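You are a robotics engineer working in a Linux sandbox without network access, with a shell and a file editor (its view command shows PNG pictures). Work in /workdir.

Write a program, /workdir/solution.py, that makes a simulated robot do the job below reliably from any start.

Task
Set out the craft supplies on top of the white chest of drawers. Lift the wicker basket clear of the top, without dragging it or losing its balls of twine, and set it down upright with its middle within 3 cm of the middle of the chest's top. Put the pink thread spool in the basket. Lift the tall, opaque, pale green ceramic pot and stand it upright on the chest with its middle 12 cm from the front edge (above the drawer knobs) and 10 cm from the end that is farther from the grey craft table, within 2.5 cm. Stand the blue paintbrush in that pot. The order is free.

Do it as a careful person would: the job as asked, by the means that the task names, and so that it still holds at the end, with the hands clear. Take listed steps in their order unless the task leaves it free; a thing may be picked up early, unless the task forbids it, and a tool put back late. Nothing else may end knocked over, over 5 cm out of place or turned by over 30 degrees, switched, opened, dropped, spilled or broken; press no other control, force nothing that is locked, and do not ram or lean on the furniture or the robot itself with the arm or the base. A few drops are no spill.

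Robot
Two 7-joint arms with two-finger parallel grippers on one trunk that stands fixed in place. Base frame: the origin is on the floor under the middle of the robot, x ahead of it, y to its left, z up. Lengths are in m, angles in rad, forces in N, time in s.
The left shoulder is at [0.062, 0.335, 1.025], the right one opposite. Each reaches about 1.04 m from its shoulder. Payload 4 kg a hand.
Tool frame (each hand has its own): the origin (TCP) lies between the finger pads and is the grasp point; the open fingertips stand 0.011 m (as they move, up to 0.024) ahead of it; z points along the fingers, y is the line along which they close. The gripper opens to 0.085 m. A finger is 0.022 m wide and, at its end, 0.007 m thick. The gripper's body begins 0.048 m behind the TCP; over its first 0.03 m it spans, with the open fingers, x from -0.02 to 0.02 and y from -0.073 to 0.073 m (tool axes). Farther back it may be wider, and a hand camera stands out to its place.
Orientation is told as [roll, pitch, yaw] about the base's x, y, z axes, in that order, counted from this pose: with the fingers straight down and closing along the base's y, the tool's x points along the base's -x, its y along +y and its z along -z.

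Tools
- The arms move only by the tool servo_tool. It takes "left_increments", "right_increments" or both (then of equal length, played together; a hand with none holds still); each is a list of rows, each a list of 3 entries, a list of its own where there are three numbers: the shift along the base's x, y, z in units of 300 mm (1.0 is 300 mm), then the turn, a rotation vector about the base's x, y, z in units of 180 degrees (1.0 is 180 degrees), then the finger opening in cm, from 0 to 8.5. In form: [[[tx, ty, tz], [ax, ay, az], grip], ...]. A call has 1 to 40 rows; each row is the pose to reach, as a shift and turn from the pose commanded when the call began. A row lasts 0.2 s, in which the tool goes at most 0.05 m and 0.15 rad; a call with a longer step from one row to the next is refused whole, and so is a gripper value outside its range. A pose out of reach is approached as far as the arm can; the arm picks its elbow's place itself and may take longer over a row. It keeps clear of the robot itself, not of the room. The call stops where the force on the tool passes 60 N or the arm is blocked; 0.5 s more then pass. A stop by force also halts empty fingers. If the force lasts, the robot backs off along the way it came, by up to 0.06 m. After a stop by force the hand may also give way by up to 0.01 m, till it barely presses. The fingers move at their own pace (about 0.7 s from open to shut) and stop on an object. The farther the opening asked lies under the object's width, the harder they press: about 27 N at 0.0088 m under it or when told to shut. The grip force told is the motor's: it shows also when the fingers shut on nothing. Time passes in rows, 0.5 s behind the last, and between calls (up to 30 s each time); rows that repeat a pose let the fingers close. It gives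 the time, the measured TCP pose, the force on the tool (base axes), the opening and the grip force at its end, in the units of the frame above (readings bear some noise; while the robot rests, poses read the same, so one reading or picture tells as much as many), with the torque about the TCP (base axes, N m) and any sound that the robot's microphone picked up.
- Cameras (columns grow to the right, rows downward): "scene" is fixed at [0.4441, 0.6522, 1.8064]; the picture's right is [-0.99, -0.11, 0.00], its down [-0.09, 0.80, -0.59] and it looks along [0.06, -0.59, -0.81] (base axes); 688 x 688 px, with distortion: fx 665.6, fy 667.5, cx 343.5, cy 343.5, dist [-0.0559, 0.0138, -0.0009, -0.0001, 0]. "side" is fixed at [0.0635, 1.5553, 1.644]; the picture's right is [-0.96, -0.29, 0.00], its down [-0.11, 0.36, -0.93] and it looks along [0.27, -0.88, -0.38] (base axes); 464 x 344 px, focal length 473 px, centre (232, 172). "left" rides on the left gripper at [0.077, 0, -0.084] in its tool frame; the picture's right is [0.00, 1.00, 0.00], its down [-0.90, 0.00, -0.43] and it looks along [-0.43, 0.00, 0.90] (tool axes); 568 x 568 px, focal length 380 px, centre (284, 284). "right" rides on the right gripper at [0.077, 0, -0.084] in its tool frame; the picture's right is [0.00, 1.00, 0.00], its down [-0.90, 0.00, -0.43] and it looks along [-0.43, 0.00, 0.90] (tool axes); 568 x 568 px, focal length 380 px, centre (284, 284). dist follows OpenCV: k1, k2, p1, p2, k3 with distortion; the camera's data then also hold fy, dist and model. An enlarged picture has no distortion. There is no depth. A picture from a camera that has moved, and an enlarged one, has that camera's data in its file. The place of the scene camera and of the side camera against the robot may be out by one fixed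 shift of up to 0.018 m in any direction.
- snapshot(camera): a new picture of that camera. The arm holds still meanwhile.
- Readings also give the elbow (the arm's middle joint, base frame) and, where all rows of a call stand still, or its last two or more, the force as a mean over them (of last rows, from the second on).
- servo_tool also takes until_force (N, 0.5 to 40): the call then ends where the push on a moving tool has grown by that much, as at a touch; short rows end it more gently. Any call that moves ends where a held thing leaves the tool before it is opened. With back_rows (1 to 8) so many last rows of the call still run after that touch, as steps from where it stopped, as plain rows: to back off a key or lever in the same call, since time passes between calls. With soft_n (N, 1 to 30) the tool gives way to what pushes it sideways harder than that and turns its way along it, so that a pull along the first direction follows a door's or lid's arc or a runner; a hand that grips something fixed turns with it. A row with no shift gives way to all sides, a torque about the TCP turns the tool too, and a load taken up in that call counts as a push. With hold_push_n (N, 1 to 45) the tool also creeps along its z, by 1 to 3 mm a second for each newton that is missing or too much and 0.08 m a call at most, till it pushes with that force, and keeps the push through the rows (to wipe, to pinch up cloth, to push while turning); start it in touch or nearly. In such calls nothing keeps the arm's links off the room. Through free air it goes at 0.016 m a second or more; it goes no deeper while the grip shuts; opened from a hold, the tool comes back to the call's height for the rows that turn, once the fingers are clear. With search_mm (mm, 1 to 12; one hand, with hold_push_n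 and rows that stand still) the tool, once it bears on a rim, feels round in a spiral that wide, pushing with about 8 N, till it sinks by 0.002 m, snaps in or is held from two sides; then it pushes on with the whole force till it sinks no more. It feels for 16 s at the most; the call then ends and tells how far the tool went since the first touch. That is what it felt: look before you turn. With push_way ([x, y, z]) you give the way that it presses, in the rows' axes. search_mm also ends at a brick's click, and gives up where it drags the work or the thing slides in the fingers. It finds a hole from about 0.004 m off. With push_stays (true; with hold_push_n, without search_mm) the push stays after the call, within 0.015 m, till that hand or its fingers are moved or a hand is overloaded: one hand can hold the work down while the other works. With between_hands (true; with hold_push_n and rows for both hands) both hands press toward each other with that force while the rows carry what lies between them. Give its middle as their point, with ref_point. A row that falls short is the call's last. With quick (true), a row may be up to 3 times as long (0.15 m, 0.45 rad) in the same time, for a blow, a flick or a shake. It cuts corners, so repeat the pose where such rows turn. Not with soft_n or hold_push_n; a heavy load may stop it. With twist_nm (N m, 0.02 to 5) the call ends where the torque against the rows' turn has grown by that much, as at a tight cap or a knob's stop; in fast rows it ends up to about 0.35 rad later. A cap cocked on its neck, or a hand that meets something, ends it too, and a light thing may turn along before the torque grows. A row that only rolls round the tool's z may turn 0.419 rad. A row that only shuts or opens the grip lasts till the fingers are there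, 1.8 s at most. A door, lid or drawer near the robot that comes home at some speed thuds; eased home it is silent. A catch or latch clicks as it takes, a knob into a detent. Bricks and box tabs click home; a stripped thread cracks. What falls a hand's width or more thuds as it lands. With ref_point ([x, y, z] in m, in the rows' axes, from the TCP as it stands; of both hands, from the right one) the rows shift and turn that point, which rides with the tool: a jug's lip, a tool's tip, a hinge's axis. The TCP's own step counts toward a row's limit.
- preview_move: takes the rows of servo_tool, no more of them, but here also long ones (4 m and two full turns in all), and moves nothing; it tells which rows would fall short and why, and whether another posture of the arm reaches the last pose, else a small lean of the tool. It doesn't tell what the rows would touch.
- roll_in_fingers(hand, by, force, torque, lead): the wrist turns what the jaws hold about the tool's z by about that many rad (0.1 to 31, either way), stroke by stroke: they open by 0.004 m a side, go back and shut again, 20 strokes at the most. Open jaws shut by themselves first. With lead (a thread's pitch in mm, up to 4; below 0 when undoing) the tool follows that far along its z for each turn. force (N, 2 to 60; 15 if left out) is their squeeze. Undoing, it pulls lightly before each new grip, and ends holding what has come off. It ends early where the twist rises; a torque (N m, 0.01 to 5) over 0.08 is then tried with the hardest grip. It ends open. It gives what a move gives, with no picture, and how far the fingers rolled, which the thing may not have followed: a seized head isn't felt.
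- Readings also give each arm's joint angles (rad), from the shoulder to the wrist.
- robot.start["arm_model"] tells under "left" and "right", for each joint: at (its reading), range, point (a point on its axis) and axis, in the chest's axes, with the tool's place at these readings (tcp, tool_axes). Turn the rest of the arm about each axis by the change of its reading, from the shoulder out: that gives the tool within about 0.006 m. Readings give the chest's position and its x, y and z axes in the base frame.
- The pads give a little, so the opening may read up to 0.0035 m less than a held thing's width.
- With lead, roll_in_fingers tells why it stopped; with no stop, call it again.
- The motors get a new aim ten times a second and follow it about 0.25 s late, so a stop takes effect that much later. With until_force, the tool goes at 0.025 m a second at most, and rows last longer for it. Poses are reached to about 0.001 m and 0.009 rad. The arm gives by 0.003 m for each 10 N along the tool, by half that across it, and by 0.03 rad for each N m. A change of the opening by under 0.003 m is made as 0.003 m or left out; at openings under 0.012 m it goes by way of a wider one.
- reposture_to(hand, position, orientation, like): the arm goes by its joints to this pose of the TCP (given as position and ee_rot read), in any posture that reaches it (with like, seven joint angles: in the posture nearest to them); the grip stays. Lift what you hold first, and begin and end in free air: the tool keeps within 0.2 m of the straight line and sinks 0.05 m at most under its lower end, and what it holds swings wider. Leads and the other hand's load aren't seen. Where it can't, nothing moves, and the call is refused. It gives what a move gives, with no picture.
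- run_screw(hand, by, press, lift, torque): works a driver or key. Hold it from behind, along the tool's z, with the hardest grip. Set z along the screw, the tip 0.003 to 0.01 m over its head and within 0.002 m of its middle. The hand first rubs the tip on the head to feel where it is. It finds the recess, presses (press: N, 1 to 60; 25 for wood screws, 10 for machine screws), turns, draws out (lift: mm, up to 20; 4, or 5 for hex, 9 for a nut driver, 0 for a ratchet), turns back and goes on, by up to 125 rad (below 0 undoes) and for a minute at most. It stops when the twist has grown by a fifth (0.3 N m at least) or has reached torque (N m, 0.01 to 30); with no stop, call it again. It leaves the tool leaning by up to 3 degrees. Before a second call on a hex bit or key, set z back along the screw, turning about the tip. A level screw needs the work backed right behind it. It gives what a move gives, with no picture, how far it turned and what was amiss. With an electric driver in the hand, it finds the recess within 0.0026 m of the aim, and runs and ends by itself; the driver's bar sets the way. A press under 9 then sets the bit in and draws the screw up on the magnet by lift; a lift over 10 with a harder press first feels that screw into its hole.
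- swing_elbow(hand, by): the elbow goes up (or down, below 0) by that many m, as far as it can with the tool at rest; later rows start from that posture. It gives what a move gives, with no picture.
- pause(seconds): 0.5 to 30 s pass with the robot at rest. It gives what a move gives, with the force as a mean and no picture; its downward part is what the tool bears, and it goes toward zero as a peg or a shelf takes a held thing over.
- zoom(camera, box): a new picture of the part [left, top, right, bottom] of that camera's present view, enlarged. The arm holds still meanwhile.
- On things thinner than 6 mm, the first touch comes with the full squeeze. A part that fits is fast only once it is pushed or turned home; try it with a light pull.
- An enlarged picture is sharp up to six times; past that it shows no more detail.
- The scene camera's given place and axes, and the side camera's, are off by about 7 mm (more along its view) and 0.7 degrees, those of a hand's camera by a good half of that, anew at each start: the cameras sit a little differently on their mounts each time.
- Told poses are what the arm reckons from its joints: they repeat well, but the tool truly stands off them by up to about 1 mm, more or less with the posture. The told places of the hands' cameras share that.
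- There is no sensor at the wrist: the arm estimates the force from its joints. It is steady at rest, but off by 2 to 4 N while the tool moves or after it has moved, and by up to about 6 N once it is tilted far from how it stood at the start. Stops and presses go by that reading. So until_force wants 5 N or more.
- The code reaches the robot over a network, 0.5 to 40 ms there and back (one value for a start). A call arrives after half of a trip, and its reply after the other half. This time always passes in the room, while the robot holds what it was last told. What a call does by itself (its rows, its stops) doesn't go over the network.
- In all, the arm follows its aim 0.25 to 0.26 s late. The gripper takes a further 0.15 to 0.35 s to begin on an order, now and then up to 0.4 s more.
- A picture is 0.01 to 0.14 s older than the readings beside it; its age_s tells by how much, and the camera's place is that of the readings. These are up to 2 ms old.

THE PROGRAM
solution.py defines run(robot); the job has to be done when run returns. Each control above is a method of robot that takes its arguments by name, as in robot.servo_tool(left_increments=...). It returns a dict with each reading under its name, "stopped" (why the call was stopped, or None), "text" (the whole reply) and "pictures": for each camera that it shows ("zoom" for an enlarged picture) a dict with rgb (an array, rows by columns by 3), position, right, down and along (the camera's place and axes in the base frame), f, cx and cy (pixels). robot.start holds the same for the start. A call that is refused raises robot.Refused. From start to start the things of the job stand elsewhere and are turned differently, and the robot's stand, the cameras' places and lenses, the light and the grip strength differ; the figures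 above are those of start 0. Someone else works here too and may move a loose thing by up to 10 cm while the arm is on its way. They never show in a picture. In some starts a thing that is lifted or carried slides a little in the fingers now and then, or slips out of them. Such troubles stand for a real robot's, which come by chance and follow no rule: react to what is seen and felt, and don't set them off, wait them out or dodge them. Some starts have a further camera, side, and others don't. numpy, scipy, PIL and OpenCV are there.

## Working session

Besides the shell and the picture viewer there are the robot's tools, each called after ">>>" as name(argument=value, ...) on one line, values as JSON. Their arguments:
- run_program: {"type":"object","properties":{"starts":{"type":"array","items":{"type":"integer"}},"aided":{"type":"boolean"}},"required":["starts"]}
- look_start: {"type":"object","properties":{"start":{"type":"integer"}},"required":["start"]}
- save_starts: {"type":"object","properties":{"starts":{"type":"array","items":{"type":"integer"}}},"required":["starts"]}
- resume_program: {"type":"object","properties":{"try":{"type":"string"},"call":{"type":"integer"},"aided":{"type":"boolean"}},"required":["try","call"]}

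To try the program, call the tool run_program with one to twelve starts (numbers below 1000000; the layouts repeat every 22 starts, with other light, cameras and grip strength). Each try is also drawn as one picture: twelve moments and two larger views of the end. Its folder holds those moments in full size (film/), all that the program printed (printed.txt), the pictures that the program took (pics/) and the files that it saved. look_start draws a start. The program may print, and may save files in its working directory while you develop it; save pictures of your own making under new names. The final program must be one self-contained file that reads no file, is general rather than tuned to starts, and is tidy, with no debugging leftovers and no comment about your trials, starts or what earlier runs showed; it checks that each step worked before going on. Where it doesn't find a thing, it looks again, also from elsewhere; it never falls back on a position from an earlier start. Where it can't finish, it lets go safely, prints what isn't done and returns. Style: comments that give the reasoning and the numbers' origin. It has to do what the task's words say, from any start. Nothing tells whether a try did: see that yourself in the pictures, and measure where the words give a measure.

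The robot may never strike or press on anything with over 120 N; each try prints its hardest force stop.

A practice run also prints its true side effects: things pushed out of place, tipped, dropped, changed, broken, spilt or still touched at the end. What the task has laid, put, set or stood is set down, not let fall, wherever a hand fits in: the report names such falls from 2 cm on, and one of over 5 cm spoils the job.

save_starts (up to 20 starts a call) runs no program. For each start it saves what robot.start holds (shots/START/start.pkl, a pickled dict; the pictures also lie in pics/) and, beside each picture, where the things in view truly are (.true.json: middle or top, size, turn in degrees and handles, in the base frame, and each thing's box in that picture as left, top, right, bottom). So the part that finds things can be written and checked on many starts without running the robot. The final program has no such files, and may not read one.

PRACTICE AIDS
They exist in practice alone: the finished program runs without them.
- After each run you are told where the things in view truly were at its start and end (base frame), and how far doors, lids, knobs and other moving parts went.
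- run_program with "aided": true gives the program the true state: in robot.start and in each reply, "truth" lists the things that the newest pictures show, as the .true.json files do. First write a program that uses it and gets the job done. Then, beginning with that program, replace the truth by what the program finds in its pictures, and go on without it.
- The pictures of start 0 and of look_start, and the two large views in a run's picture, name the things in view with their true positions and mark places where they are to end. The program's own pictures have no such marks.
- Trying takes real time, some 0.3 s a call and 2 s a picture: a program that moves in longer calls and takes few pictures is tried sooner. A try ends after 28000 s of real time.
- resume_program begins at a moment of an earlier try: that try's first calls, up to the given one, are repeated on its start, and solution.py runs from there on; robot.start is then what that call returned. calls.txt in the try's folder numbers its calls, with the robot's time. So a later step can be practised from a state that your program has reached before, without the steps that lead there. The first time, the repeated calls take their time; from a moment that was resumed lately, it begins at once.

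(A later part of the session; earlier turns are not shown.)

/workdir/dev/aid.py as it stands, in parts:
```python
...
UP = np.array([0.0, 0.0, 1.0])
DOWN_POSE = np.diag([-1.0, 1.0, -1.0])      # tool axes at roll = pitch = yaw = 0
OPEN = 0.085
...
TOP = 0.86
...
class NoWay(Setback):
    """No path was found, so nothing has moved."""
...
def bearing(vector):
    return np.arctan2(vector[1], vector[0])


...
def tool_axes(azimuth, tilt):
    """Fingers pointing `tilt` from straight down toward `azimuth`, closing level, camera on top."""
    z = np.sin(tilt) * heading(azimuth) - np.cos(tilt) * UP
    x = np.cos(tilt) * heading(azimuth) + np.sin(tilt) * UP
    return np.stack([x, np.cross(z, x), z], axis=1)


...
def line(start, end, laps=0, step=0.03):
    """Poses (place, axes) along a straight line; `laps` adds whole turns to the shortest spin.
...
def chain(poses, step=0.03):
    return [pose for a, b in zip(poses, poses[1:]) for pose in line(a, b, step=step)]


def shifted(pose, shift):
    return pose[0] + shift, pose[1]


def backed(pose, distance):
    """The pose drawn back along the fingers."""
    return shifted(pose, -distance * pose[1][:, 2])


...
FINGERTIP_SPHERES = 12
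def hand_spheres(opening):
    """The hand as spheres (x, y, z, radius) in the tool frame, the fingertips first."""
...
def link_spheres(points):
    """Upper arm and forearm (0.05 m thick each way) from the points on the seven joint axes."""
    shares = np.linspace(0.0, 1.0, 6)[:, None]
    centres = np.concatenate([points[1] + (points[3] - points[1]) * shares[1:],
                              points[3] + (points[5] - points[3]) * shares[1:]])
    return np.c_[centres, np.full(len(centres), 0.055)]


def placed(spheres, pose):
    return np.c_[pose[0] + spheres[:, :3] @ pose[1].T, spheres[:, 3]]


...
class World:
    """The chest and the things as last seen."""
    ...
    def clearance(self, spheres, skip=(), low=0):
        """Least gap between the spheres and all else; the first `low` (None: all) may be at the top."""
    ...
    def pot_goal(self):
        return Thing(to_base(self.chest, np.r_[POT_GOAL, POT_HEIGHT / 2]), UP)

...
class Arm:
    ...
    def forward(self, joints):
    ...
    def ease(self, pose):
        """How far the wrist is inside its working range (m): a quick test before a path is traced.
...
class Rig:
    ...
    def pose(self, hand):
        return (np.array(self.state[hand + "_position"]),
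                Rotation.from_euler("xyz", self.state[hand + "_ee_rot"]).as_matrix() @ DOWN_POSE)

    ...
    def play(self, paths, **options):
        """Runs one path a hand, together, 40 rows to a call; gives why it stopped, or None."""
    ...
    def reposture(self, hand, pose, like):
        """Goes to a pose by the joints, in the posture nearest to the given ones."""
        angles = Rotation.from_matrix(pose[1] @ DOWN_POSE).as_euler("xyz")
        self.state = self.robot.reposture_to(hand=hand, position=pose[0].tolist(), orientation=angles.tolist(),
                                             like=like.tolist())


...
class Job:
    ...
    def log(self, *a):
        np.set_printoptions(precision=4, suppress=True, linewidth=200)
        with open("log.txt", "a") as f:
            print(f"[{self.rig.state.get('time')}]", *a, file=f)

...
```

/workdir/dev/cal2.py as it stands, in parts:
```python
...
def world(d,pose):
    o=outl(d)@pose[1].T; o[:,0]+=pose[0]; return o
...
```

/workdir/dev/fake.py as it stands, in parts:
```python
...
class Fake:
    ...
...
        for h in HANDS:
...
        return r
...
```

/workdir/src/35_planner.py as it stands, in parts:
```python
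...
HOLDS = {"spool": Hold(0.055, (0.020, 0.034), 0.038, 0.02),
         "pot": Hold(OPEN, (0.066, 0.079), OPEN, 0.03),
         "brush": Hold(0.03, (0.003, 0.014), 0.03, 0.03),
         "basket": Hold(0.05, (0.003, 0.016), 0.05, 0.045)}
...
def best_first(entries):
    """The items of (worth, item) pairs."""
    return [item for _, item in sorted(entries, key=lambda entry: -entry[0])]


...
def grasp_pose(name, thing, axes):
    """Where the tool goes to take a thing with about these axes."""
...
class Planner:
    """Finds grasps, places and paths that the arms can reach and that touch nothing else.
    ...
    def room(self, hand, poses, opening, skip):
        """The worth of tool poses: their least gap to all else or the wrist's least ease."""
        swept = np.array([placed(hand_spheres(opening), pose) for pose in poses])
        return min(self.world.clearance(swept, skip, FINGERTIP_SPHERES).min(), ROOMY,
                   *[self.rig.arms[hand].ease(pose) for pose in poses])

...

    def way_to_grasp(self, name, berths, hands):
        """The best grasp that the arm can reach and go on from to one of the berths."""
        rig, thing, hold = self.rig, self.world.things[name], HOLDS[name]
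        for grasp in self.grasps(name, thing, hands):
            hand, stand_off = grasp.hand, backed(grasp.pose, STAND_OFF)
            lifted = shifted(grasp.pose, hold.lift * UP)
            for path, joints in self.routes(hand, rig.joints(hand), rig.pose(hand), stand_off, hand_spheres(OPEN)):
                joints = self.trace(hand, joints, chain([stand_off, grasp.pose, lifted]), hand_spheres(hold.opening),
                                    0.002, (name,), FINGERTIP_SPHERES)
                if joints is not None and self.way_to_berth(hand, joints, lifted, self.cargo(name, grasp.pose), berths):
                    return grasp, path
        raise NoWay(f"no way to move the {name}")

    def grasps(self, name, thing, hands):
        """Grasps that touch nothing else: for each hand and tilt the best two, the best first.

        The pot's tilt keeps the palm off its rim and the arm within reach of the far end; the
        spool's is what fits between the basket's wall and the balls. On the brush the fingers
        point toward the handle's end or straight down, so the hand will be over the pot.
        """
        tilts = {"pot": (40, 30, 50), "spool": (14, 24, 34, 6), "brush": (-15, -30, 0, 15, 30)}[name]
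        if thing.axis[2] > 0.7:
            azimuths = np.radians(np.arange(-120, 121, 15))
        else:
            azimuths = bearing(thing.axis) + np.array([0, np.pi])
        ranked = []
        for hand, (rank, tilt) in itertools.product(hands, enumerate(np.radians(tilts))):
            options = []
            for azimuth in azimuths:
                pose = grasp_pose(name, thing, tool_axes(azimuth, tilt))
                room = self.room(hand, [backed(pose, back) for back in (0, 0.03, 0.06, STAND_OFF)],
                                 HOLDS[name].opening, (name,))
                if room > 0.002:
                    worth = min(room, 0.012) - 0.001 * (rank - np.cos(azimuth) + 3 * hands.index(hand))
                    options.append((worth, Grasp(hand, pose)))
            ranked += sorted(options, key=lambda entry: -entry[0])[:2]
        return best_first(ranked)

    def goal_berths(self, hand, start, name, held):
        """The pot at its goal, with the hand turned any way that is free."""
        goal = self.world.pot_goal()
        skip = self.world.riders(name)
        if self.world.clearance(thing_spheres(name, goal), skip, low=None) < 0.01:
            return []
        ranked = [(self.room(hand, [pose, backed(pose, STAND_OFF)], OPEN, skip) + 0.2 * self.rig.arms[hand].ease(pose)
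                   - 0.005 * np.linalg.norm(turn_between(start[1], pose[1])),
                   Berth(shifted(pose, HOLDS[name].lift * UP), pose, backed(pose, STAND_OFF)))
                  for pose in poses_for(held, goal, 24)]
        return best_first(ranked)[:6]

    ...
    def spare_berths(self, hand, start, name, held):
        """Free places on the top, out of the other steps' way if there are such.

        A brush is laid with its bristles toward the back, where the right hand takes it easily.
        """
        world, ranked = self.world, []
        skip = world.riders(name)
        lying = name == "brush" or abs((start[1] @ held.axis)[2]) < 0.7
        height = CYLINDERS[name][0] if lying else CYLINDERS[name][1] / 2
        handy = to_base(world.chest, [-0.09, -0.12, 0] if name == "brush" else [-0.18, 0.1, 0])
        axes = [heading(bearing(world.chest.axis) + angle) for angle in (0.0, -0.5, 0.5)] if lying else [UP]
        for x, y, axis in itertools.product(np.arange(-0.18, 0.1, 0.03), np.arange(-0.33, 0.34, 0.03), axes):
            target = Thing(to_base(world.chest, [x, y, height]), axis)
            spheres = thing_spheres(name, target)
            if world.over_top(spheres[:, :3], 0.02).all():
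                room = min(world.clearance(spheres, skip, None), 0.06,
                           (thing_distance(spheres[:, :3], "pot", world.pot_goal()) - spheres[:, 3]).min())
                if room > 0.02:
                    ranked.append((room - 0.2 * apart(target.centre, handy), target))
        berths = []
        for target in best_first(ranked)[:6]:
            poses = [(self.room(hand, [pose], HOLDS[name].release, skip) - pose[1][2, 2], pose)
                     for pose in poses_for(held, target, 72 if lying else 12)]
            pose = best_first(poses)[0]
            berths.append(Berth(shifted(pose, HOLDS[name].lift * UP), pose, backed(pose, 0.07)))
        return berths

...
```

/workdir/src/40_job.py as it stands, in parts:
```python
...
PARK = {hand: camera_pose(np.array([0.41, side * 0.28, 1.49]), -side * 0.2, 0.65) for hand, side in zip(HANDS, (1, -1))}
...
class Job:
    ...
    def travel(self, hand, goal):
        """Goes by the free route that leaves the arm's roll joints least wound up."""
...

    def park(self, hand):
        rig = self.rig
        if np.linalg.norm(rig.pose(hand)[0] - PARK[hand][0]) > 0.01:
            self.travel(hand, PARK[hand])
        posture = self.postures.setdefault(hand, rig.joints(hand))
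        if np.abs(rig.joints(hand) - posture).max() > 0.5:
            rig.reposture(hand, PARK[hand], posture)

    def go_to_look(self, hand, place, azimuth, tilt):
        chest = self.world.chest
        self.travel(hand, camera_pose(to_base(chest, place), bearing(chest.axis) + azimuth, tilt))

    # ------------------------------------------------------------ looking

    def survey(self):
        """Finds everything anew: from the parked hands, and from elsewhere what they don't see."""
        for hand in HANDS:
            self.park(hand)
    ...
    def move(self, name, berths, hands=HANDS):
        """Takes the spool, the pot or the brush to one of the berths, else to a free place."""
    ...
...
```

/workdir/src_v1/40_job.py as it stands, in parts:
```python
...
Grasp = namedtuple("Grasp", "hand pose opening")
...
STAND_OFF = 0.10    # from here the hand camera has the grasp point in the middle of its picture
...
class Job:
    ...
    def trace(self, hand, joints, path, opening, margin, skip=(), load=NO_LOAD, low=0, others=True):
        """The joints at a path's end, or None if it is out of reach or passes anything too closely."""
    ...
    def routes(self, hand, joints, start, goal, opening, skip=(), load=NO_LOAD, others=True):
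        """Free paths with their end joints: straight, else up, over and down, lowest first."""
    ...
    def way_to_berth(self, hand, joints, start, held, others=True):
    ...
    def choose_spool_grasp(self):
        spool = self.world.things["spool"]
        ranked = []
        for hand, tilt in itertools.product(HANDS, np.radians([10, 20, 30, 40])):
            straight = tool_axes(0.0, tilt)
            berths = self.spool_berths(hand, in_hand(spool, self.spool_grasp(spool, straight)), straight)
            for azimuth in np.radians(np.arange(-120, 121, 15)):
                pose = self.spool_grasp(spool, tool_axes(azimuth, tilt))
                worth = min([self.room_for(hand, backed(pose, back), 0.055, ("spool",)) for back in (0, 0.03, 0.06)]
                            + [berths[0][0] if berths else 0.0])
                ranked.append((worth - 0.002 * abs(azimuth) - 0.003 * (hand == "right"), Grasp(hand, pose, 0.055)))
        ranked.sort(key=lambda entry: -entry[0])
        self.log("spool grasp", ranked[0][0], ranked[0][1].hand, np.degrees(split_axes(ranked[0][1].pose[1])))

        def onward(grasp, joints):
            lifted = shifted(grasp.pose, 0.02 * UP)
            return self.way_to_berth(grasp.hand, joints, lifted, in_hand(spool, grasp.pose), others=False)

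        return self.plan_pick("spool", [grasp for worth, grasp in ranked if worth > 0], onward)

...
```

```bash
        """Lowers whatever the hands still hold till it bears, opens them and draws them back."""
        rig = self.rig
        loaded = [hand for hand in self.holding if rig.width(hand) > 0.003]
        if loaded:
            drop = min(rig.pose(hand)[0][2] for hand in loaded) - TOP
            rig.feel({hand: shifted(rig.pose(hand), -drop * UP) for hand in loaded}, drop)
        for hand, name in self.holding.items():
            rig.grip([hand], HOLDS[name].release)
        self.holding = {}
        for hand in HANDS:
            if rig.pose(hand)[0][2] < TOP + 0.2:
                rig.feel({hand: backed(rig.pose(hand), STAND_OFF)}, 0.01)

    # ------------------------------------------------------------ what to do next

    def undone(self):
        """The things that the last survey did not show in their places."""
        world, things = self.world, self.world.things
        done = {"spool": world.spool_in_basket(), "brush": world.brush_in_pot(),
                "pot": "pot" in things and apart(things["pot"].centre, world.pot_goal().centre) < WITHIN,
                "basket": "basket" in things and apart(things["basket"].centre, world.chest.centre) < WITHIN}
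        return [name for name in ("spool", "pot", "brush", "basket") if not done[name]]

    def steps(self, undone):
        """What may be done now, best first: the small things clear the way for the basket."""
        plan, things = self.plan, self.world.things
        todo = [name for name in undone if name in things]
        if "spool" in todo and "basket" in things:
            yield lambda: self.move("spool", plan.basket_berths)
        if "pot" in todo:
            yield lambda: self.move("pot", plan.goal_berths)
        if "brush" in todo and "pot" not in undone:
            yield lambda: self.move("brush", plan.pot_berths, ("right",))
        if "brush" in todo:
            yield lambda: self.move("brush", plan.spare_berths, ("right", "left"))
        if "basket" in todo:
            yield self.move_basket
        if "spool" in todo:
            yield lambda: self.move("spool", plan.spare_berths)

    def work(self):
        """Looks, does one step, and looks again, till all is in place; gives what is not."""
        undone = list(TASK_THINGS)
        for _ in range(ROUNDS):
            try:
                self.survey()
                undone = self.undone()
                for step in self.steps(undone):
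                    try:
                        step()
                        break
                    except NoWay as reason:
                        self.log("NOWAY", reason)
                        if self.holding:
                            raise
                else:
                    break
            except Setback as setback:
                self.log("SETBACK", setback, self.rig.state.get("stopped"))
                print(f"Setback: {setback}.")
                self.let_go()
        return undone
E
cat > src/aided.py <<'E'

    # ---- practice only
    def log(self, *a):
        np.set_printoptions(precision=4, suppress=True, linewidth=200)
        with open("log.txt", "a") as f:
            print(f"[{self.rig.state.get('time')}]", *a, file=f)

    record = []

    def views(self, hands, tag):
        import pickle
        out = []
        for hand in hands:
            r = self.rig.state = self.rig.robot.snapshot(camera=hand)
            T = [t for t in r.get("truth", []) if (t.get("centre") or t["top"])[1] < 0.55]
            out.append(T)
            self.record.append(dict(tag=tag, hand=hand, time=r["time"], truth=T, holding=dict(self.holding),
                                    state={k: v for k, v in r.items() if k not in ("pictures", "truth", "text")}))
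        if "pictures" in self.rig.robot.start:
            pickle.dump(({k: v for k, v in self.rig.robot.start.items() if k != "pictures"}, self.record), open("record.pkl", "wb"))
        self.tag, self.truth = tag, out
        self.log("look", tag, [(NAMES[t["name"]], t["centre"], t["yaw"], t["tilt"]) for T in out[:1] for t in T if t["name"] in NAMES])
        return out

    def find_chest(self, views):
        T = {t["name"]: t for t in self.rig.robot.start["truth"]}
        self.world.chest = Thing(np.array(T["chest of drawers top"]["top"]), heading(0))

    def true_thing(self, t):
        c, yaw, name = np.array(t["centre"]), np.radians(t["yaw"]), NAMES[t["name"]]
        if name == "basket":
            return Thing(np.r_[c[:2], TOP], heading(yaw + np.pi / 2))
        if name == "brush":
            lean = np.radians(t["tilt"]) if c[2] > 0.93 else 0
            return Thing(c, np.cos(lean) * heading(yaw) + np.sin(lean) * UP)
        return Thing(c, UP if t["tilt"] < 45 else heading(yaw + np.pi / 2))

    def locate(self, views, names):
        seen = False
        T = {t["name"]: t for V in views for t in V}
        for key, name in NAMES.items():
            if key in T and name not in self.holding.values():
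                new, old = self.true_thing(T[key]), self.world.things.get(name)
                if old is not None and np.linalg.norm(old.centre - new.centre) > 0.004:
                    self.log("MOVED", self.tag, name, old.centre, new.centre, T[key]["yaw"], T[key]["tilt"])
                if name in names:
                    self.world.things[name] = new
                    seen = True
        if "basket" in names and "basket" in self.world.things:
            b = self.world.things["basket"]
            for k, d in enumerate([(-.04, -.06), (.045, -.11), (.04, .02), (-.04, .1)]):
                self.world.things[f"ball {k}"] = Thing(to_base(b, [*d, 0.043]), UP)
        return seen

    def check_cargo(self, hand, cargo):
        T = {NAMES.get(t["name"]): t for V in self.truth for t in V}
        for name, held in cargo.items():
            if name in T:
                d = np.array(T[name]["centre"]) - from_hand(held, self.rig.pose(hand)).centre
                self.log("SLID" if np.linalg.norm(d) > 0.004 else "held", name, d, T[name]["yaw"], T[name]["tilt"], from_hand(held, self.rig.pose(hand)).axis)


NAMES = {"wicker basket": "basket", "thread spool": "spool", "brush pot": "pot", "art brush": "brush"}
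TASK_THINGS = ("basket", "pot", "spool", "brush")


def run(robot):
    job = Job(robot)
    undone = job.work()
    print("not done:", undone)
    return job, undone
E
cat > dev/aided.sh <<'E'
#!/bin/bash
cd /workdir; cat src/00_head.py src/20_plan.py src/30_rig.py src/35_planner.py src/40_job.py src/aided.py > ${1:-solution.py}
E
chmod +x dev/aided.sh; dev/aided.sh dev/aid.py
cat > dev/fake.py <<'E'
"""Kinematic stand-in for the robot, to test the planner on many layouts."""
import sys,os,time; sys.path.insert(0,'/workdir/dev')
os.environ['OMP_NUM_THREADS']='1'; os.environ['OPENBLAS_NUM_THREADS']='1'
from aid import *; import aid
from tr import truth,start
KEY={v:k for k,v in NAMES.items()}
WIDTH={'spool':.0277,'pot':.073,'brush':.009,'basket':.008}
class Fake:
    class Refused(Exception): pass
    def __init__(s,n,seed=0):
        st=start(n); T=truth(n); s.t=0; rng=np.random.default_rng(seed*100+n)
        s.start={k:v for k,v in st.items() if k!='pictures'}; s.start['truth']=list(T.values())
        s.rig=Rig(s); s.q={h:s.rig.joints(h) for h in HANDS}; s.p={h:s.rig.pose(h) for h in HANDS}; s.w={h:OPEN for h in HANDS}
        s.world=World(); s.world.chest=Thing(np.array(T['chest of drawers top']['top']),heading(0))
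        s.T=s.world.things; s.T.update({NAMES[k]:Job.true_thing(None,t) for k,t in T.items() if k in NAMES}); s.held={}
        s.moved=None
        if seed:
            name=rng.choice(['basket','pot','spool','brush','brush'])
            for _ in range(200):
                t=s.T[name]; new=Thing(t.centre+heading(rng.uniform(0,6.3))*rng.uniform(.03,.1),turn(UP*rng.normal()*(.1 if name=='basket' else .2))@t.axis)
                if name=='basket':
                    c=to_base(new,[(x*.124,y*.18,0) for x in(-1,1) for y in(-1,1)]); l=to_local(s.world.chest,c)
                    ok=l[:,0].max()<.225 and np.abs(l[:,1]).max()<.46 and all((basket_wall_offset(thing_spheres(k,s.T[k])[:,:3]*[1,1,0]+[0,0,1],new)[0]-thing_spheres(k,s.T[k])[:,3]).min()>.015 for k in CYLINDERS)
                else:
                    sp=thing_spheres(name,new)
                    ok=s.world.over_top(new.centre,.03) and s.world.clearance(sp,(name,),None)>.012 and (basket_wall_offset(sp[:,:3]*[1,1,0]+[0,0,1],s.T['basket'])[0]-sp[:,3]).min()>.012
                if ok: s.T[name]=new; s.moved=(str(name),np.round(to_local(s.world.chest,new.centre)[:2],3).tolist(),round(float(np.degrees(bearing(new.axis))))); break
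    def reply(s,stopped=None):
        r={'time':round(s.t,1),'stopped':stopped}
        for h in HANDS:
            r[h+'_position']=s.p[h][0]; r[h+'_ee_rot']=Rotation.from_matrix(s.p[h][1]@DOWN_POSE).as_euler('xyz'); r[h+'_joint angles']=s.q[h]; r[h+'_gripper_width']=s.w[h]; r[h+'_wrist_force']=[0,0,0]
        return r
    def snapshot(s,camera):
        r=s.reply(); r['truth']=[]
        for n,t in s.T.items():
            tilt=np.degrees(np.arcsin(t.axis[2])) if n=='brush' else 0
            r['truth'].append(dict(name=KEY[n],centre=t.centre.round(4).tolist(),yaw=round(np.degrees(bearing(t.axis))-90*(n=='basket'),1),tilt=tilt))
        return r
    def reposture_to(s,hand,position,orientation,like):
        s.q[hand]=np.array(like); s.t+=3; return s.reply()
    def servo_tool(s,left_increments=None,right_increments=None,until_force=None):
        rows={h:r for h,r in zip(HANDS,(left_increments,right_increments)) if r}; stopped=None
        for h,R in rows.items():
            p0=s.p[h]
            down=until_force and h in s.held and R[-1][0][2]<0 and len(R)<40
            for sh,ro,g in R:
                pose=(p0[0]+np.array(sh)*.3,turn(np.array(ro)*np.pi)@p0[1])
                assert np.linalg.norm(pose[0]-s.p[h][0])<.05 and np.linalg.norm(turn_between(s.p[h][1],pose[1]))<.15
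                if down and pose[0][2]<p0[0][2]+R[-1][0][2]*.3+.0115: stopped='touch'; break
                got=s.rig.arms[h].follow(s.q[h],pose)
                if got is None: print('   FAKE: unreachable',h,pose[0].round(3),s.q[h].round(2)); stopped='short'; break
                s.q[h],s.p[h]=got[0],pose
            g=R[-1][2]/100
            if g==0 and h not in s.held:
                n=min(s.T,key=lambda n:thing_distance(s.p[h][0]+.015*s.p[h][1][:,2],n,s.T[n])+(.02 if n=='brush' and s.T[n].axis[2]>.5 else 0))
                s.held[h]=(n,{k:in_hand(s.T[k],s.p[h]) for k in s.world.riders(n)})
            if h in s.held:
                n,c=s.held[h]; s.T.update({k:from_hand(v,s.p[h]) for k,v in c.items()})
                if g>0:
                    del s.held[h]
                    if n=='basket': s.T[n]=Thing(np.r_[s.T[n].centre[:2],TOP],heading(bearing(s.T[n].axis)))
                    if n=='brush' and s.T[n].axis[2]>.7:
                        a=heading(bearing(s.T[n].axis)); ax=.87*UP+.493*a; s.T[n]=Thing(s.T['pot'].centre-.048*UP-.029*a+ax*.1125,ax)
                    elif n=='brush': s.T[n]=Thing(np.r_[s.T[n].centre[:2],.865],heading(bearing(s.T[n].axis)))
                    elif n!='basket': s.T[n]=Thing(s.T[n].centre-.002*UP,UP)
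            s.w[h]=WIDTH[s.held[h][0]] if h in s.held else g
        s.t+=.2*len(R)+.5
        return s.reply(stopped)
def one(a):
    n,seed=a; L=[]
    Job.log=lambda self,*a:L.append(' '.join(map(str,a))); np.set_printoptions(precision=3,suppress=True,linewidth=200)
    f=Fake(n,seed); t=time.process_time(); job=Job(f); Job.record=[]
    import io,contextlib; buf=io.StringIO()
    with contextlib.redirect_stdout(buf): undone=job.work()
    steps=[l.split()[1][:2] if l.startswith('grasp') else 'ba' if l.startswith('basket') else l[:60] for l in L if l.startswith(('grasp','basket','SETBACK','NOWAY'))]
    return f"{n} {seed} {f.moved} undone={undone} t={f.t:.0f} cpu={time.process_time()-t:.0f} {steps[:14]} {buf.getvalue()[:200] if 'FAKE' in buf.getvalue() else ''}",L
if __name__=='__main__':
    from multiprocessing import Pool
    ns=eval(sys.argv[1]); seeds=eval(sys.argv[2]); jobs=[(n,s) for s in seeds for n in ns]
    with Pool(2) as P:
        for r,L in P.imap(one,jobs):
            print(r,flush=True)
            if len(jobs)==1: print('\n'.join(l for l in L if not l.startswith('look')))
E
time python3 dev/fake.py "[1]" "[0]"
```

```text
1 0 None undone=['brush'] t=124 cpu=4 ['sp', 'po', 'NOWAY no way to move the brush', 'NOWAY no way to move the brush', 'ba', 'NOWAY no way to move the brush', 'NOWAY no way to move the brush'] 
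grasp spool left [  0. -34.   0.]
approach left spool 0.0
grip spool [(0.0277, array([0.565, 0.131, 0.898]))]
berth spool [0.104 0.368 0.046] [  8.8   -32.841  15.   ] [  8.8   -32.841  15.   ] 19 0.003585661662052665
berth spool [0.104 0.368 0.046] [  8.8   -32.841  15.   ] [  8.8   -32.841  15.   ] 3 0.003585661662052665
set down early by 0.0026129032258064393 [([0, 0, 0], 0.0277)]
grasp pot left [  0. -40.   0.]
approach left pot 0.0
grip pot [(0.073, array([0.613, 0.299, 0.95 ]))]
berth pot [-0.105 -0.3    0.09 ] [-28.284 -28.284 -45.   ] [-28.284 -28.284 -45.   ] 23 0.02
held pot [ 0.  0. -0.] 105.2 0 [0. 0. 1.]
berth pot [-0.105 -0.3    0.09 ] [-28.284 -28.284 -45.   ] [-28.284 -28.284 -45.   ] 3 0.02
set down early by 0.002000000000000012 [([0, 0, 0], 0.073)]
NOWAY no way to move the brush
NOWAY no way to move the brush
basket 45.0 0.02
approach left basket 0.0
approach left basket 0.0
grip basket [(0.008, array([0.86 , 0.438, 0.978])), (0.008, array([0.82 , 0.093, 0.978]))]
set down early by 0.0022499999999999847 [([0, 0, 0], 0.008), ([0, 0, 0], 0.008)]
NOWAY no way to move the brush
NOWAY no way to move the brush
real	0m4.844s
user	0m4.584s
sys	0m0.124s
```

```bash
cd /workdir && python3 - <<'E'
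p='src/35_planner.py'; s=open(p).read()
old=s[s.index('    def way_to_grasp('):s.index('    def grasps(')]
new='''    def way_to_grasp(self, name, berths, hands):
        """A grasp that the arm can reach and go on from to one of the berths, with the path to it.

        It is the first that leaves 0.01 m all round at both ends, else the one that leaves most.
        """
        rig, hold, found = self.rig, HOLDS[name], []
        for grasp in self.grasps(name, self.world.things[name], hands):
            hand, cargo = grasp.hand, self.cargo(name, grasp.pose)
            way_in = [backed(grasp.pose, STAND_OFF), grasp.pose, shifted(grasp.pose, hold.lift * UP)]
            for path, joints in self.routes(hand, rig.joints(hand), rig.pose(hand), way_in[0], hand_spheres(OPEN)):
                joints = self.trace(hand, joints, chain(way_in), hand_spheres(hold.opening), 0.002, (name,),
                                    FINGERTIP_SPHERES)
                onward = joints is not None and self.way_to_berth(hand, joints, way_in[-1], cargo, berths)
                if onward:
                    room = min(self.room(hand, way_in, hold.opening, (name,)),
                               self.room(hand, chain(onward[1]), hold.release, tuple(cargo)))
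                    if room >= 0.01:
                        return grasp, path
                    found.append((room, (grasp, path)))
                    break
        if not found:
            raise NoWay(f"no way to move the {name}")
        return best_first(found)[0]

    def brush_can_follow(self):
        """Whether the brush could still be taken and stood in the pot once that is at its goal."""
        ahead = Planner(self.rig, World())
        ahead.world.chest, ahead.world.things = self.world.chest, dict(self.world.things, pot=self.world.pot_goal())
        try:
            return bool(ahead.way_to_grasp("brush", ahead.pot_berths, ("right",)))
        except NoWay:
            return False

'''
s=s.replace(old,new)
s=s.replace('''        """The worth of tool poses: their least gap to all else or the wrist's least ease."""''','''        """The worth of tool poses: their least gap to all else, or twice the wrist's least ease."""''')
s=s.replace("*[self.rig.arms[hand].ease(pose) for pose in poses])","*[2 * self.rig.arms[hand].ease(pose) for pose in poses])")
open(p,'w').write(s)
p='src/40_job.py'; s=open(p).read()
old=s[s.index('        if "pot" in todo:'):s.index('        if "basket" in todo:')]
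new='''        if "pot" in todo and ("brush" not in todo or plan.brush_can_follow()):
            yield lambda: self.move("pot", plan.goal_berths)
        if "brush" in todo and "pot" not in undone:
            yield lambda: self.move("brush", plan.pot_berths, ("right",))
        if "brush" in todo:
            yield lambda: self.move("brush", plan.spare_berths, ("right", "left"))
        if "pot" in todo:
            yield lambda: self.move("pot", plan.goal_berths)
'''
s=s.replace(old,new)
open(p,'w').write(s)
E
dev/aided.sh dev/aid.py; time python3 dev/fake.py "[1]" "[0]"; time python3 dev/fake.py "range(22)" "[0]"
```

```text
1 0 None undone=[] t=212 cpu=23 ['sp', 'br', 'po', 'br', 'SETBACK no free way for the right hand None', 'SETBACK no free way for the right hand None', 'ba'] 
grasp spool left [ -8.8   -32.841 -15.   ]
approach left spool 0.0
grip spool [(0.0277, array([0.565, 0.133, 0.898]))]
berth spool [0.104 0.368 0.046] [  8.8   -32.841  15.   ] [  8.8   -32.841  15.   ] 19 0.003585661662052644
berth spool [0.104 0.368 0.046] [  8.8   -32.841  15.   ] [  8.8   -32.841  15.   ] 3 0.003585661662052644
set down early by 0.0026129032258064393 [([0, 0, 0], 0.0277)]
grasp brush right [-14.998  -0.262  91.   ]
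approach left brush 0.0
grip brush [(0.009, array([ 0.6  , -0.333,  0.883]))]
berth brush [-0.052 -0.12   0.023] [  0. -15. 180.] [  0. -15. 180.] 20 0.02
held brush [ 0.  0. -0.] -0.0 -8.296679102105739e-14 [ 1.  0. -0.]
berth brush [-0.052 -0.12   0.023] [  0. -15. 180.] [  0. -15. 180.] 3 0.02
set down early by 0.002000000000000012 [([0, 0, 0], 0.009)]
grasp pot left [  0. -40.   0.]
approach left pot 0.0
grip pot [(0.073, array([0.613, 0.299, 0.95 ]))]
berth pot [-0.105 -0.3    0.09 ] [-28.284 -28.284 -45.   ] [-28.284 -28.284 -45.   ] 23 0.02
held pot [ 0.  0. -0.] -153.7 0 [ 0. -0.  1.]
berth pot [-0.105 -0.3    0.09 ] [-28.284 -28.284 -45.   ] [-28.284 -28.284 -45.   ] 3 0.02
set down early by 0.002000000000000012 [([0, 0, 0], 0.073)]
grasp brush right [  0. -30.   0.]
approach left brush 0.0
grip brush [(0.009, array([ 0.702, -0.12 ,  0.884]))]
berth brush [-0.09  -0.287  0.151] [-70.523 -83.024 -29.19 ] [-70.523 -83.024 -29.19 ] 28 0.012655119240260354
held brush [-0.  0.  0.] -0.0 75.00000000000016 [ 0.259 -0.     0.966]
berth brush [-0.09  -0.287  0.151] [-70.523 -83.024 -29.19 ] [-70.523 -83.024 -29.19 ] 3 0.012655119240260354
set down early by 0.002726035571813206 [([0, 0, 0], 0.009)]
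SETBACK no free way for the right hand None
SETBACK no free way for the right hand None
basket 45.0 0.02
approach left basket 0.0
approach left basket 0.0
grip basket [(0.008, array([0.86 , 0.438, 0.978])), (0.008, array([0.82 , 0.093, 0.978]))]
set down early by 0.0022499999999999847 [([0, 0, 0], 0.008), ([0, 0, 0], 0.008)]
0 0 None undone=[] t=164 cpu=5 ['sp', 'po', 'br', 'ba'] 
1 0 None undone=[] t=212 cpu=20 ['sp', 'br', 'po', 'br', 'SETBACK no free way for the right hand None', 'SETBACK no free way for the right hand None', 'ba'] 
2 0 None undone=[] t=172 cpu=7 ['sp', 'po', 'br', 'ba'] 
3 0 None undone=['brush', 'basket'] t=205 cpu=11 ['sp', 'po', 'br', 'SETBACK no free way for the right hand None', 'SETBACK no free way for the right hand None', 'SETBACK no free way for the right hand None', 'SETBACK no free way for the right hand None', 'SETBACK no free way for the right hand None', 'SETBACK no free way for the right hand short', 'SETBACK no free way for the right hand short', 'SETBACK no free way for the right hand short', 'SETBACK no free way for the right hand short', 'SETBACK no free way for the right hand short', 'SETBACK no free way for the right hand short'] Setback: no free way for the right hand.
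Setback: no free way for the right hand.
Setback: no free way for the right hand.
Setback: no free way for the right hand.
Setback: no free way for the right h
4 0 None undone=[] t=174 cpu=9 ['sp', 'po', 'br', 'ba'] 
5 0 None undone=[] t=177 cpu=10 ['sp', 'po', 'br', 'ba'] 
6 0 None undone=[] t=197 cpu=28 ['sp', 'br', 'po', 'br', 'ba'] 
7 0 None undone=[] t=167 cpu=11 ['sp', 'po', 'br', 'ba'] 
8 0 None undone=[] t=161 cpu=9 ['sp', 'po', 'br', 'ba'] 
9 0 None undone=[] t=170 cpu=8 ['sp', 'po', 'br', 'ba'] 
10 0 None undone=[] t=172 cpu=9 ['sp', 'po', 'br', 'ba'] 
11 0 None undone=[] t=166 cpu=17 ['sp', 'po', 'br', 'ba'] 
12 0 None undone=[] t=174 cpu=9 ['sp', 'po', 'br', 'ba'] 
13 0 None undone=[] t=165 cpu=9 ['sp', 'po', 'br', 'ba'] 
14 0 None undone=['brush', 'basket'] t=210 cpu=9 ['sp', 'po', 'br', 'SETBACK no free way for the right hand None', 'SETBACK no free way for the right hand None', 'SETBACK no free way for the right hand None', 'SETBACK no free way for the right hand None', 'SETBACK no free way for the right hand None', 'SETBACK no free way for the right hand short', 'SETBACK no free way for the right hand short', 'SETBACK no free way for the right hand short', 'SETBACK no free way for the right hand short', 'SETBACK no free way for the right hand short', 'SETBACK no free way for the right hand short'] Setback: no free way for the right hand.
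Setback: no free way for the right hand.
Setback: no free way for the right hand.
Setback: no free way for the right hand.
Setback: no free way for the right h
15 0 None undone=[] t=173 cpu=7 ['sp', 'po', 'br', 'ba'] 
16 0 None undone=[] t=172 cpu=9 ['sp', 'po', 'br', 'ba'] 
17 0 None undone=[] t=175 cpu=11 ['sp', 'po', 'br', 'ba'] 
18 0 None undone=[] t=191 cpu=12 ['sp', 'br', 'po', 'br', 'ba'] 
19 0 None undone=[] t=175 cpu=12 ['sp', 'po', 'br', 'ba'] 
20 0 None undone=[] t=166 cpu=8 ['sp', 'po', 'br', 'ba'] 
21 0 None undone=[] t=166 cpu=8 ['sp', 'po', 'br', 'ba'] 
real	0m23.917s
user	0m23.797s
sys	0m0.104s

real	2m3.383s
user	3m58.765s
sys	0m0.384s
```

```bash
cd /workdir && python3 - <<'E'
p='src/35_planner.py'; s=open(p).read()
old=s[s.index('        tilts = {"pot"'):s.index('        ranked = []\n        for hand, (rank, tilt)')]
new='''        tilts = {"pot": (40, 30, 50), "spool": (14, 24, 34, 6), "brush": (15, 30, 0, -15)}[name]
        if thing.axis[2] > 0.7:
            ways = [(azimuth, 1) for azimuth in np.radians(np.arange(-120, 121, 15))]
        else:
            ways = [(bearing(thing.axis), -1), (bearing(-thing.axis), 1)]
            tilts += (-14, -24) * (name == "spool")
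'''
s=s.replace(old,new)
s=s.replace('''            for azimuth in azimuths:
                pose = grasp_pose(name, thing, tool_axes(azimuth, tilt))''','''            for azimuth, sign in ways:
                pose = grasp_pose(name, thing, tool_axes(azimuth, sign * tilt))''')
s=s.replace("for angle in (0.0, -0.5, 0.5)] if lying","for angle in np.radians([150, 180, 120, 210])] if lying")
s=s.replace("A brush is laid with its bristles toward the back, where","A brush is laid with its bristles toward the front, as")
open(p,'w').write(s)
p='src/40_job.py'; s=open(p).read()
s=s.replace('''self.log("SETBACK", setback, self.rig.state.get("stopped"))''','''self.log("SETBACK", setback, self.rig.state.get("stopped"), self.rig.joints("left"), self.rig.joints("right"))''')
open(p,'w').write(s)
E
dev/aided.sh dev/aid.py; python3 dev/fake.py "[3]" "[0]" | cut -c1-250 | head -30; python3 dev/fake.py "[14]" "[0]" | cut -c1-250| head -30
```

```text
3 0 None undone=['brush', 'basket'] t=128 cpu=24 ['sp', 'po', 'br', 'SETBACK no free way for the right hand None [-0.213 -0.231 -', 'SETBACK no free way for the right hand None [-0.213 -0.231 -', 'SETBACK no free way for the right hand None [-0.213 -
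grasp spool left [  8.8   -32.841  15.   ]
approach left spool 0.0
grip spool [(0.0277, array([0.555, 0.233, 0.898]))]
berth spool [0.14  0.346 0.046] [ 17.    -29.445  30.   ] [ 17.    -29.445  30.   ] 17 0.008055172889930988
berth spool [0.14  0.346 0.046] [ 17.    -29.445  30.   ] [ 17.    -29.445  30.   ] 3 0.008055172889930988
set down early by 0.0026129032258064393 [([0, 0, 0], 0.0277)]
grasp pot left [  0. -40.   0.]
approach left pot 0.0
grip pot [(0.073, array([0.551, 0.345, 0.95 ]))]
berth pot [-0.105 -0.3    0.09 ] [-28.284 -28.284 -45.   ] [-28.284 -28.284 -45.   ] 24 0.02
held pot [ 0.  0. -0.] -32.7 0 [ 0. -0.  1.]
berth pot [-0.105 -0.3    0.09 ] [-28.284 -28.284 -45.   ] [-28.284 -28.284 -45.   ] 3 0.02
set down early by 0.002000000000000012 [([0, 0, 0], 0.073)]
grasp brush right [  0.  -0. -31.]
approach left brush 0.0
grip brush [(0.009, array([ 0.589, -0.163,  0.881]))]
berth brush [-0.093 -0.305  0.152] [-45.2   -59.983 -35.192] [-45.2   -59.983 -35.192] 22 0.02
held brush [-0. -0.  0.] -30.0 75.0 [ 0.224 -0.129  0.966]
berth brush [-0.093 -0.305  0.152] [-45.2   -59.983 -35.192] [-45.2   -59.983 -35.192] 3 0.02
set down early by 0.002726035571813206 [([0, 0, 0], 0.009)]
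SETBACK no free way for the right hand None [-0.213 -0.231 -0.148  1.155 -0.188  1.578  0.192] [ 1.185  0.587  0.604  2.137  1.52   0.938 -2.597]
SETBACK no free way for the right hand None [-0.213 -0.231 -0.148  1.155 -0.188  1.578  0.192] [ 1.41   0.499  0.529  2.124  1.27   1.161 -2.469]
SETBACK no free way for the right hand None [-0.213 -0.231 -0.148  1.155 -0.188  1.578  0.192] [ 1.607  0.463  0.448  2.027  1.065  1.405 -2.384]
SETBACK no free way for the right hand None [-0.213 -0.231 -0.148  1.155 -0.188  1.578  0.192] [ 1.607  0.463  0.448  2.027  1.065  1.405 -2.384]
SETBACK no free way for the right hand None [-0.213 -0.231 -0.148  1.155 -0.188  1.578  0.192] [ 1.607  0.463  0.448  2.027  1.065  1.405 -2.384]
SETBACK no free way for the right hand None [-0.213 -0.231 -0.148  1.155 -0.188  1.578  0.192] [ 1.607  0.463  0.448  2.027  1.065  1.405 -2.384]
SETBACK no free way for the right hand None [-0.213 -0.231 -0.148  1.155 -0.188  1.578  0.192] [ 1.607  0.463  0.448  2.027  1.065  1.405 -2.384]
SETBACK no free way for the right hand None [-0.213 -0.231 -0.148  1.155 -0.188  1.578  0.192] [ 1.607  0.463  0.448  2.027  1.065  1.405 -2.384]
SETBACK no free way for the right hand None [-0.213 -0.231 -0.148  1.155 -0.188  1.578  0.192] [ 1.607  0.463  0.448  2.027  1.065  1.405 -2.384]
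14 0 None undone=['brush', 'basket'] t=207 cpu=13 ['sp', 'po', 'br', 'SETBACK no free way for the right hand None [ 0.359 -0.238  ', 'SETBACK no free way for the right hand None [ 0.359 -0.238  ', 'SETBACK no free way for the right hand None [ 0.359 
Setback: no free way for the right hand.
Setback: no free way for the right hand.
Setback: no free way for the right hand.
Setback: no free way for the right h
grasp spool left [  0. -24.   0.]
approach left spool 0.0
grip spool [(0.0277, array([0.448, 0.095, 0.899]))]
berth spool [0.132 0.355 0.047] [ 16.971 -16.971  45.   ] [ 16.971 -16.971  45.   ] 21 0.013797087668523032
berth spool [0.132 0.355 0.047] [ 16.971 -16.971  45.   ] [ 16.971 -16.971  45.   ] 3 0.013797087668523032
set down early by 0.0026129032258064393 [([0, 0, 0], 0.0277)]
grasp pot left [  0. -40.   0.]
approach left pot 0.0
grip pot [(0.073, array([0.54 , 0.323, 0.95 ]))]
berth pot [-0.105 -0.3    0.09 ] [-28.284 -28.284 -45.   ] [-28.284 -28.284 -45.   ] 23 0.02
held pot [ 0.  0. -0.] -2.2 0 [0. 0. 1.]
berth pot [-0.105 -0.3    0.09 ] [-28.284 -28.284 -45.   ] [-28.284 -28.284 -45.   ] 3 0.02
set down early by 0.002000000000000012 [([0, 0, 0], 0.073)]
grasp brush right [ 14.979  -0.785 -93.   ]
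approach left brush 0.0
grip brush [(0.009, array([ 0.696, -0.108,  0.883]))]
berth brush [-0.091 -0.291  0.158] [-44.419 -80.475 158.543] [-44.419 -80.475 158.543] 58 0.012083897327672788
held brush [-0.  0.  0.] 0.0 75.00000000000003 [0.259 0.    0.966]
berth brush [-0.091 -0.291  0.158] [-44.419 -80.475 158.543] [-44.419 -80.475 158.543] 3 0.012083897327672788
set down early by 0.002726035571813206 [([0, 0, 0], 0.009)]
SETBACK no free way for the right hand None [ 0.359 -0.238  0.161  1.162  0.032  1.565  0.02 ] [1.291 0.862 0.541 2.412 1.75  1.217 0.01 ]
SETBACK no free way for the right hand None [ 0.359 -0.238  0.161  1.162  0.032  1.565  0.02 ] [1.556 0.844 0.418 2.404 1.377 1.29  0.131]
SETBACK no free way for the right hand None [ 0.359 -0.238  0.161  1.162  0.032  1.565  0.02 ] [1.779 0.833 0.295 2.292 1.049 1.434 0.27 ]
SETBACK no free way for the right hand None [ 0.359 -0.238  0.161  1.162  0.032  1.565  0.02 ] [1.945 0.854 0.207 2.101 0.825 1.624 0.38 ]
SETBACK no free way for the right hand None [ 0.359 -0.238  0.161  1.162  0.032  1.565  0.02 ] [2.066 0.912 0.155 1.85  0.693 1.83  0.469]
```

```bash
cd /workdir && python3 - <<'E'
p='src/35_planner.py'; s=open(p).read()
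old=s[s.index('        if thing.axis[2] > 0.7:\n            ways'):s.index('    def goal_berths')]
new='''        if thing.axis[2] > 0.7:
            ways = [(azimuth, 1, 1 - np.cos(azimuth)) for azimuth in np.radians(np.arange(-120, 121, 15))]
        elif name == "brush":
            ways = [(bearing(thing.axis), -1, 0), (bearing(-thing.axis), 1, 2.5)]
        else:
            ways = [(bearing(side * thing.axis), 1, 1 - side * thing.axis[0]) for side in (1, -1)]
        ranked = []
        for hand, (rank, tilt) in itertools.product(hands, enumerate(np.radians(tilts))):
            options = []
            for azimuth, sign, awkward in ways:
                pose = grasp_pose(name, thing, tool_axes(azimuth, sign * tilt))
                room = self.room(hand, [backed(pose, back) for back in (0, 0.03, 0.06, STAND_OFF)],
                                 HOLDS[name].opening, (name,))
                if room > 0.002:
                    worth = min(room, 0.012) - 0.001 * (rank + awkward + 3 * hands.index(hand))
                    options.append((worth, Grasp(hand, pose)))
            ranked += sorted(options, key=lambda entry: -entry[0])[:2]
        return best_first(ranked)

'''
s=s.replace(old,new)
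open(p,'w').write(s)
p='src/40_job.py'; s=open(p).read()
old=s[s.index('    def park('):s.index('    def go_to_look')]
new='''    def park(self, hand):
        """Brings an arm back to its parked posture, from which all plans begin."""
        rig = self.rig
        try:
            if np.linalg.norm(rig.pose(hand)[0] - PARK[hand][0]) > 0.01:
                self.travel(hand, PARK[hand])
        except NoWay:
            if hand not in self.postures:
                raise
            # By its joints the tool may sink 0.05 m, so it first rises above the standing brush.
            place, axes = rig.pose(hand)
            rig.play({hand: line((place, axes), (np.r_[place[:2], max(place[2], TOP + 0.32)], axes))})
        posture = self.postures.setdefault(hand, rig.joints(hand))
        if np.abs(rig.joints(hand) - posture).max() > 0.4:
            rig.reposture(hand, PARK[hand], posture)

'''
s=s.replace(old,new)
s=s.replace('''            except Setback as setback:''','''            except (Setback, self.rig.robot.Refused) as setback:''')
open(p,'w').write(s)
p='dev/fake.py'; s=open(p).read()
s=s.replace('''        s.q[hand]=np.array(like); s.t+=3; return s.reply()''','''        A=s.rig.arms[hand]; g=[]; dev=0; low=9; p0=s.p[hand][0]; p1=np.array(position)
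        for u in np.linspace(0,1,20):
            pts,_,tcp,tool=A.forward(s.q[hand]+(np.array(like)-s.q[hand])*u)
            g.append(s.world.clearance(np.concatenate([link_spheres(pts),placed(hand_spheres(OPEN),(tcp,tool))])))
            d=p1-p0; dev=max(dev,np.linalg.norm(tcp-p0-d*np.clip((tcp-p0)@d/max(d@d,1e-9),0,1))); low=min(low,tcp[2]-min(p0[2],p1[2]))
        if min(g)<.02 or dev>.18 or low<-.045: print(f'   FAKE: reposture gap {min(g):.3f} dev {dev:.3f} low {low:.3f}',s.q[hand].round(2))
        s.q[hand]=np.array(like); s.p[hand]=(p1,Rotation.from_euler('xyz',orientation).as_matrix()@DOWN_POSE); s.w[hand]=OPEN; s.t+=3; return s.reply()''')
s=s.replace('''steps=[l.split()[1][:2] if l.startswith('grasp')''','''steps=[l.split()[1][:2]+l.split()[2][0] if l.startswith('grasp') else l.split()[-1][2:5] if l.startswith('berth')''').replace("l.startswith(('grasp','basket',","l.startswith(('grasp','berth','basket',").replace("{steps[:14]}","{' '.join(steps[:24])}").replace("l[:60]","'<'+l[:44]+'>'")
open(p,'w').write(s)
E
dev/aided.sh dev/aid.py; time python3 dev/fake.py "range(22)" "[0,1]" | cut -c1-330
```

```text
0 0 None undone=[] t=169 cpu=5 spl 010 010 pol 02 02 brr 017 017 ba    FAKE: reposture gap 0.086 dev 0.126 low -0.105 [-1.3   0.45 -2.48  1.14  0.83  1.81 -0.54]

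1 0 None undone=[] t=216 cpu=10 spl 003 003 brr 02 02 pol 02 02 brr 015 015 ba 
2 0 None undone=[] t=177 cpu=9 spl 008 008 pol 02 02 brr 017 017 ba 
3 0 None undone=[] t=164 cpu=11 spl 008 008 pol 02 02 brr 02 02 ba 
4 0 None undone=[] t=174 cpu=9 spl 003 003 pol 02 02 brr 017 017 ba    FAKE: reposture gap 0.150 dev 0.114 low -0.105 [ 1.95  0.36  2.69  1.17 -0.68  1.79  0.61]
   FAKE: reposture gap 0.150 dev 0.115 low -0.103 [ 2.08  0.33  2.72  1.17 -0.61  1.74  0.56]

5 0 None undone=[] t=170 cpu=13 spl 008 008 pol 02 02 brr 02 02 ba 
6 0 None undone=[] t=205 cpu=29 spl 010 010 brr 02 02 pol 02 02 brr 015 015 ba 
7 0 None undone=[] t=171 cpu=10 spl 003 003 pol 02 02 brr 017 017 ba 
8 0 None undone=[] t=161 cpu=7 spl 008 008 pol 02 02 brr 02 02 ba 
9 0 None undone=[] t=172 cpu=9 spl 003 003 pol 02 02 brr 02 02 ba    FAKE: reposture gap 0.189 dev 0.117 low -0.098 [ 2.16  0.32  2.75  1.17 -0.56  1.72  0.53]

10 0 None undone=[] t=179 cpu=9 spl 008 008 pol 02 02 brr 015 015 ba    FAKE: reposture gap 0.130 dev 0.109 low -0.094 [-1.72  0.35 -2.48  1.14  0.52  1.65 -0.32]

11 0 None undone=[] t=174 cpu=15 spl 008 008 pol 02 02 brr 02 02 ba 
12 0 None undone=[] t=178 cpu=8 spl 008 008 pol 02 02 brr 015 015 ba 
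13 0 None undone=[] t=207 cpu=12 spl 008 008 brr 02 02 pol 02 02 brr 016 016 ba 
14 0 None undone=[] t=173 cpu=11 spl 013 013 pol 02 02 brr 012 012 ba 
15 0 None undone=[] t=176 cpu=8 spl 003 003 pol 02 02 brr 017 017 ba 
16 0 None undone=[] t=164 cpu=8 spl 003 003 pol 02 02 brr 02 02 ba 
17 0 None undone=[] t=164 cpu=10 spl 008 008 pol 02 02 brr 02 02 ba    FAKE: reposture gap 0.165 dev 0.105 low -0.089 [-2.    0.29 -2.55  1.14  0.35  1.6  -0.19]

18 0 None undone=[] t=203 cpu=9 spl 008 008 brr 02 02 pol 02 02 brr 016 016 ba 
19 0 None undone=[] t=167 cpu=11 spl 008 008 pol 02 02 brr 02 02 ba    FAKE: reposture gap 0.131 dev 0.112 low -0.094 [-1.72  0.34 -2.48  1.14  0.52  1.65 -0.32]

20 0 None undone=[] t=161 cpu=7 spl 003 003 pol 02 02 brr 017 017 ba    FAKE: reposture gap 0.159 dev 0.098 low -0.093 [-1.95  0.3  -2.53  1.14  0.38  1.6  -0.21]

21 0 None undone=[] t=171 cpu=6 spl 011 011 pol 02 02 brr 018 018 ba    FAKE: reposture gap 0.172 dev 0.116 low -0.102 [ 2.02  0.35  2.71  1.17 -0.64  1.76  0.58]
   FAKE: reposture gap 0.172 dev 0.116 low -0.100 [ 2.18  0.32  2.75  1.17 -0.56  1.72  0.52]

0 1 ('brush', [-0.139, -0.142], -170) undone=[] t=170 cpu=4 spl 010 010 pol 02 02 brr 017 017 ba    FAKE: reposture gap 0.086 dev 0.126 low -0.105 [-1.3   0.45 -2.48  1.14  0.83  1.81 -0.54]

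1 1 ('pot', [-0.119, 0.226], 0) undone=[] t=215 cpu=9 spl 003 003 brr 02 02 pol 02 02 brr 015 015 ba 
2 1 ('spool', [-0.132, 0.19], 0) undone=[] t=181 cpu=10 spl 008 008 pol 02 02 brr 017 017 ba 
3 1 ('spool', [-0.142, 0.277], 0) undone=[] t=166 cpu=8 spl 008 008 pol 02 02 brr 02 02 ba 
4 1 ('brush', [-0.128, -0.155], -146) undone=[] t=174 cpu=9 spl 003 003 pol 02 02 brr 017 017 ba    FAKE: reposture gap 0.150 dev 0.114 low -0.105 [ 1.95  0.36  2.69  1.17 -0.68  1.79  0.61]
   FAKE: reposture gap 0.150 dev 0.115 low -0.103 [ 2.08  0.33  2.72  1.17 -0.61  1.74  0.56]

5 1 ('pot', [-0.126, 0.305], 0) undone=[] t=168 cpu=6 spl 008 008 pol 02 02 brr 02 02 ba 
6 1 ('spool', [-0.157, 0.069], 0) undone=[] t=205 cpu=19 spl 010 010 brr 02 02 pol 02 02 brr 015 015 ba 
7 1 ('basket', [0.045, 0.162], -3) undone=[] t=166 cpu=7 spl 003 003 pol 02 02 brr 017 017 ba 
8 1 ('basket', [0.055, 0.142], -7) undone=[] t=158 cpu=6 spl 010 010 pol 02 02 brr 02 02 ba 
9 1 ('spool', [-0.157, 0.137], 0) undone=[] t=170 cpu=11 spl 003 003 pol 02 02 brr 02 02 ba    FAKE: reposture gap 0.189 dev 0.117 low -0.098 [ 2.22  0.31  2.76  1.17 -0.53  1.71  0.5 ]

10 1 ('spool', [-0.174, 0.091], 0) undone=[] t=178 cpu=10 spl 008 008 pol 02 02 brr 015 015 ba    FAKE: reposture gap 0.129 dev 0.109 low -0.094 [-1.71  0.35 -2.48  1.14  0.53  1.65 -0.33]

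11 1 ('spool', [-0.181, 0.291], 0) undone=[] t=176 cpu=16 spl 008 008 pol 02 02 brr 02 02 ba 
12 1 ('basket', [0.084, 0.234], 3) undone=[] t=174 cpu=7 spl 008 008 pol 02 02 brr 015 015 ba 
13 1 ('pot', [-0.109, 0.281], 0) undone=[] t=200 cpu=8 spl 008 008 brr 02 02 pol 02 02 brr 016 016 ba 
14 1 ('basket', [0.044, 0.259], -8) undone=[] t=175 cpu=7 spl 010 010 pol 02 02 brr 012 012 ba 
15 1 ('brush', [-0.123, -0.131], -69) undone=[] t=218 cpu=18 spl 003 003 brr 02 02 pol 02 02 brr 015 015 ba 
16 1 ('pot', [-0.093, 0.328], 0) undone=[] t=164 cpu=8 spl 003 003 pol 02 02 brr 02 02 ba 
17 1 ('basket', [0.029, 0.156], 4) undone=[] t=164 cpu=4 spl 010 010 pol 02 02 brr 02 02 ba    FAKE: reposture gap 0.132 dev 0.108 low -0.093 [-1.74  0.34 -2.49  1.14  0.51  1.65 -0.31]

18 1 ('pot', [-0.143, 0.246], 0) undone=[] t=203 cpu=11 spl 008 008 brr 02 02 pol 02 02 brr 016 016 ba 
19 1 ('spool', [-0.142, -0.016], 0) undone=[] t=166 cpu=11 spl 008 008 pol 02 02 brr 02 02 ba 
20 1 ('pot', [-0.185, 0.21], 0) undone=[] t=157 cpu=9 spl 003 003 pol 02 02 brr 017 017 ba 
21 1 ('pot', [-0.188, 0.353], 0) undone=[] t=171 cpu=5 spl 011 011 pol 02 02 brr 018 018 ba    FAKE: reposture gap 0.172 dev 0.117 low -0.097 [ 2.45  0.28  2.85  1.17 -0.42  1.66  0.42]
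   FAKE: reposture gap 0.172 dev 0.116 low -0.100 [ 2.18  0.32  2.75  1.17 -0.56  1.72  0.52]

real	3m38.081s
user	7m7.971s
sys	0m0.630s
```

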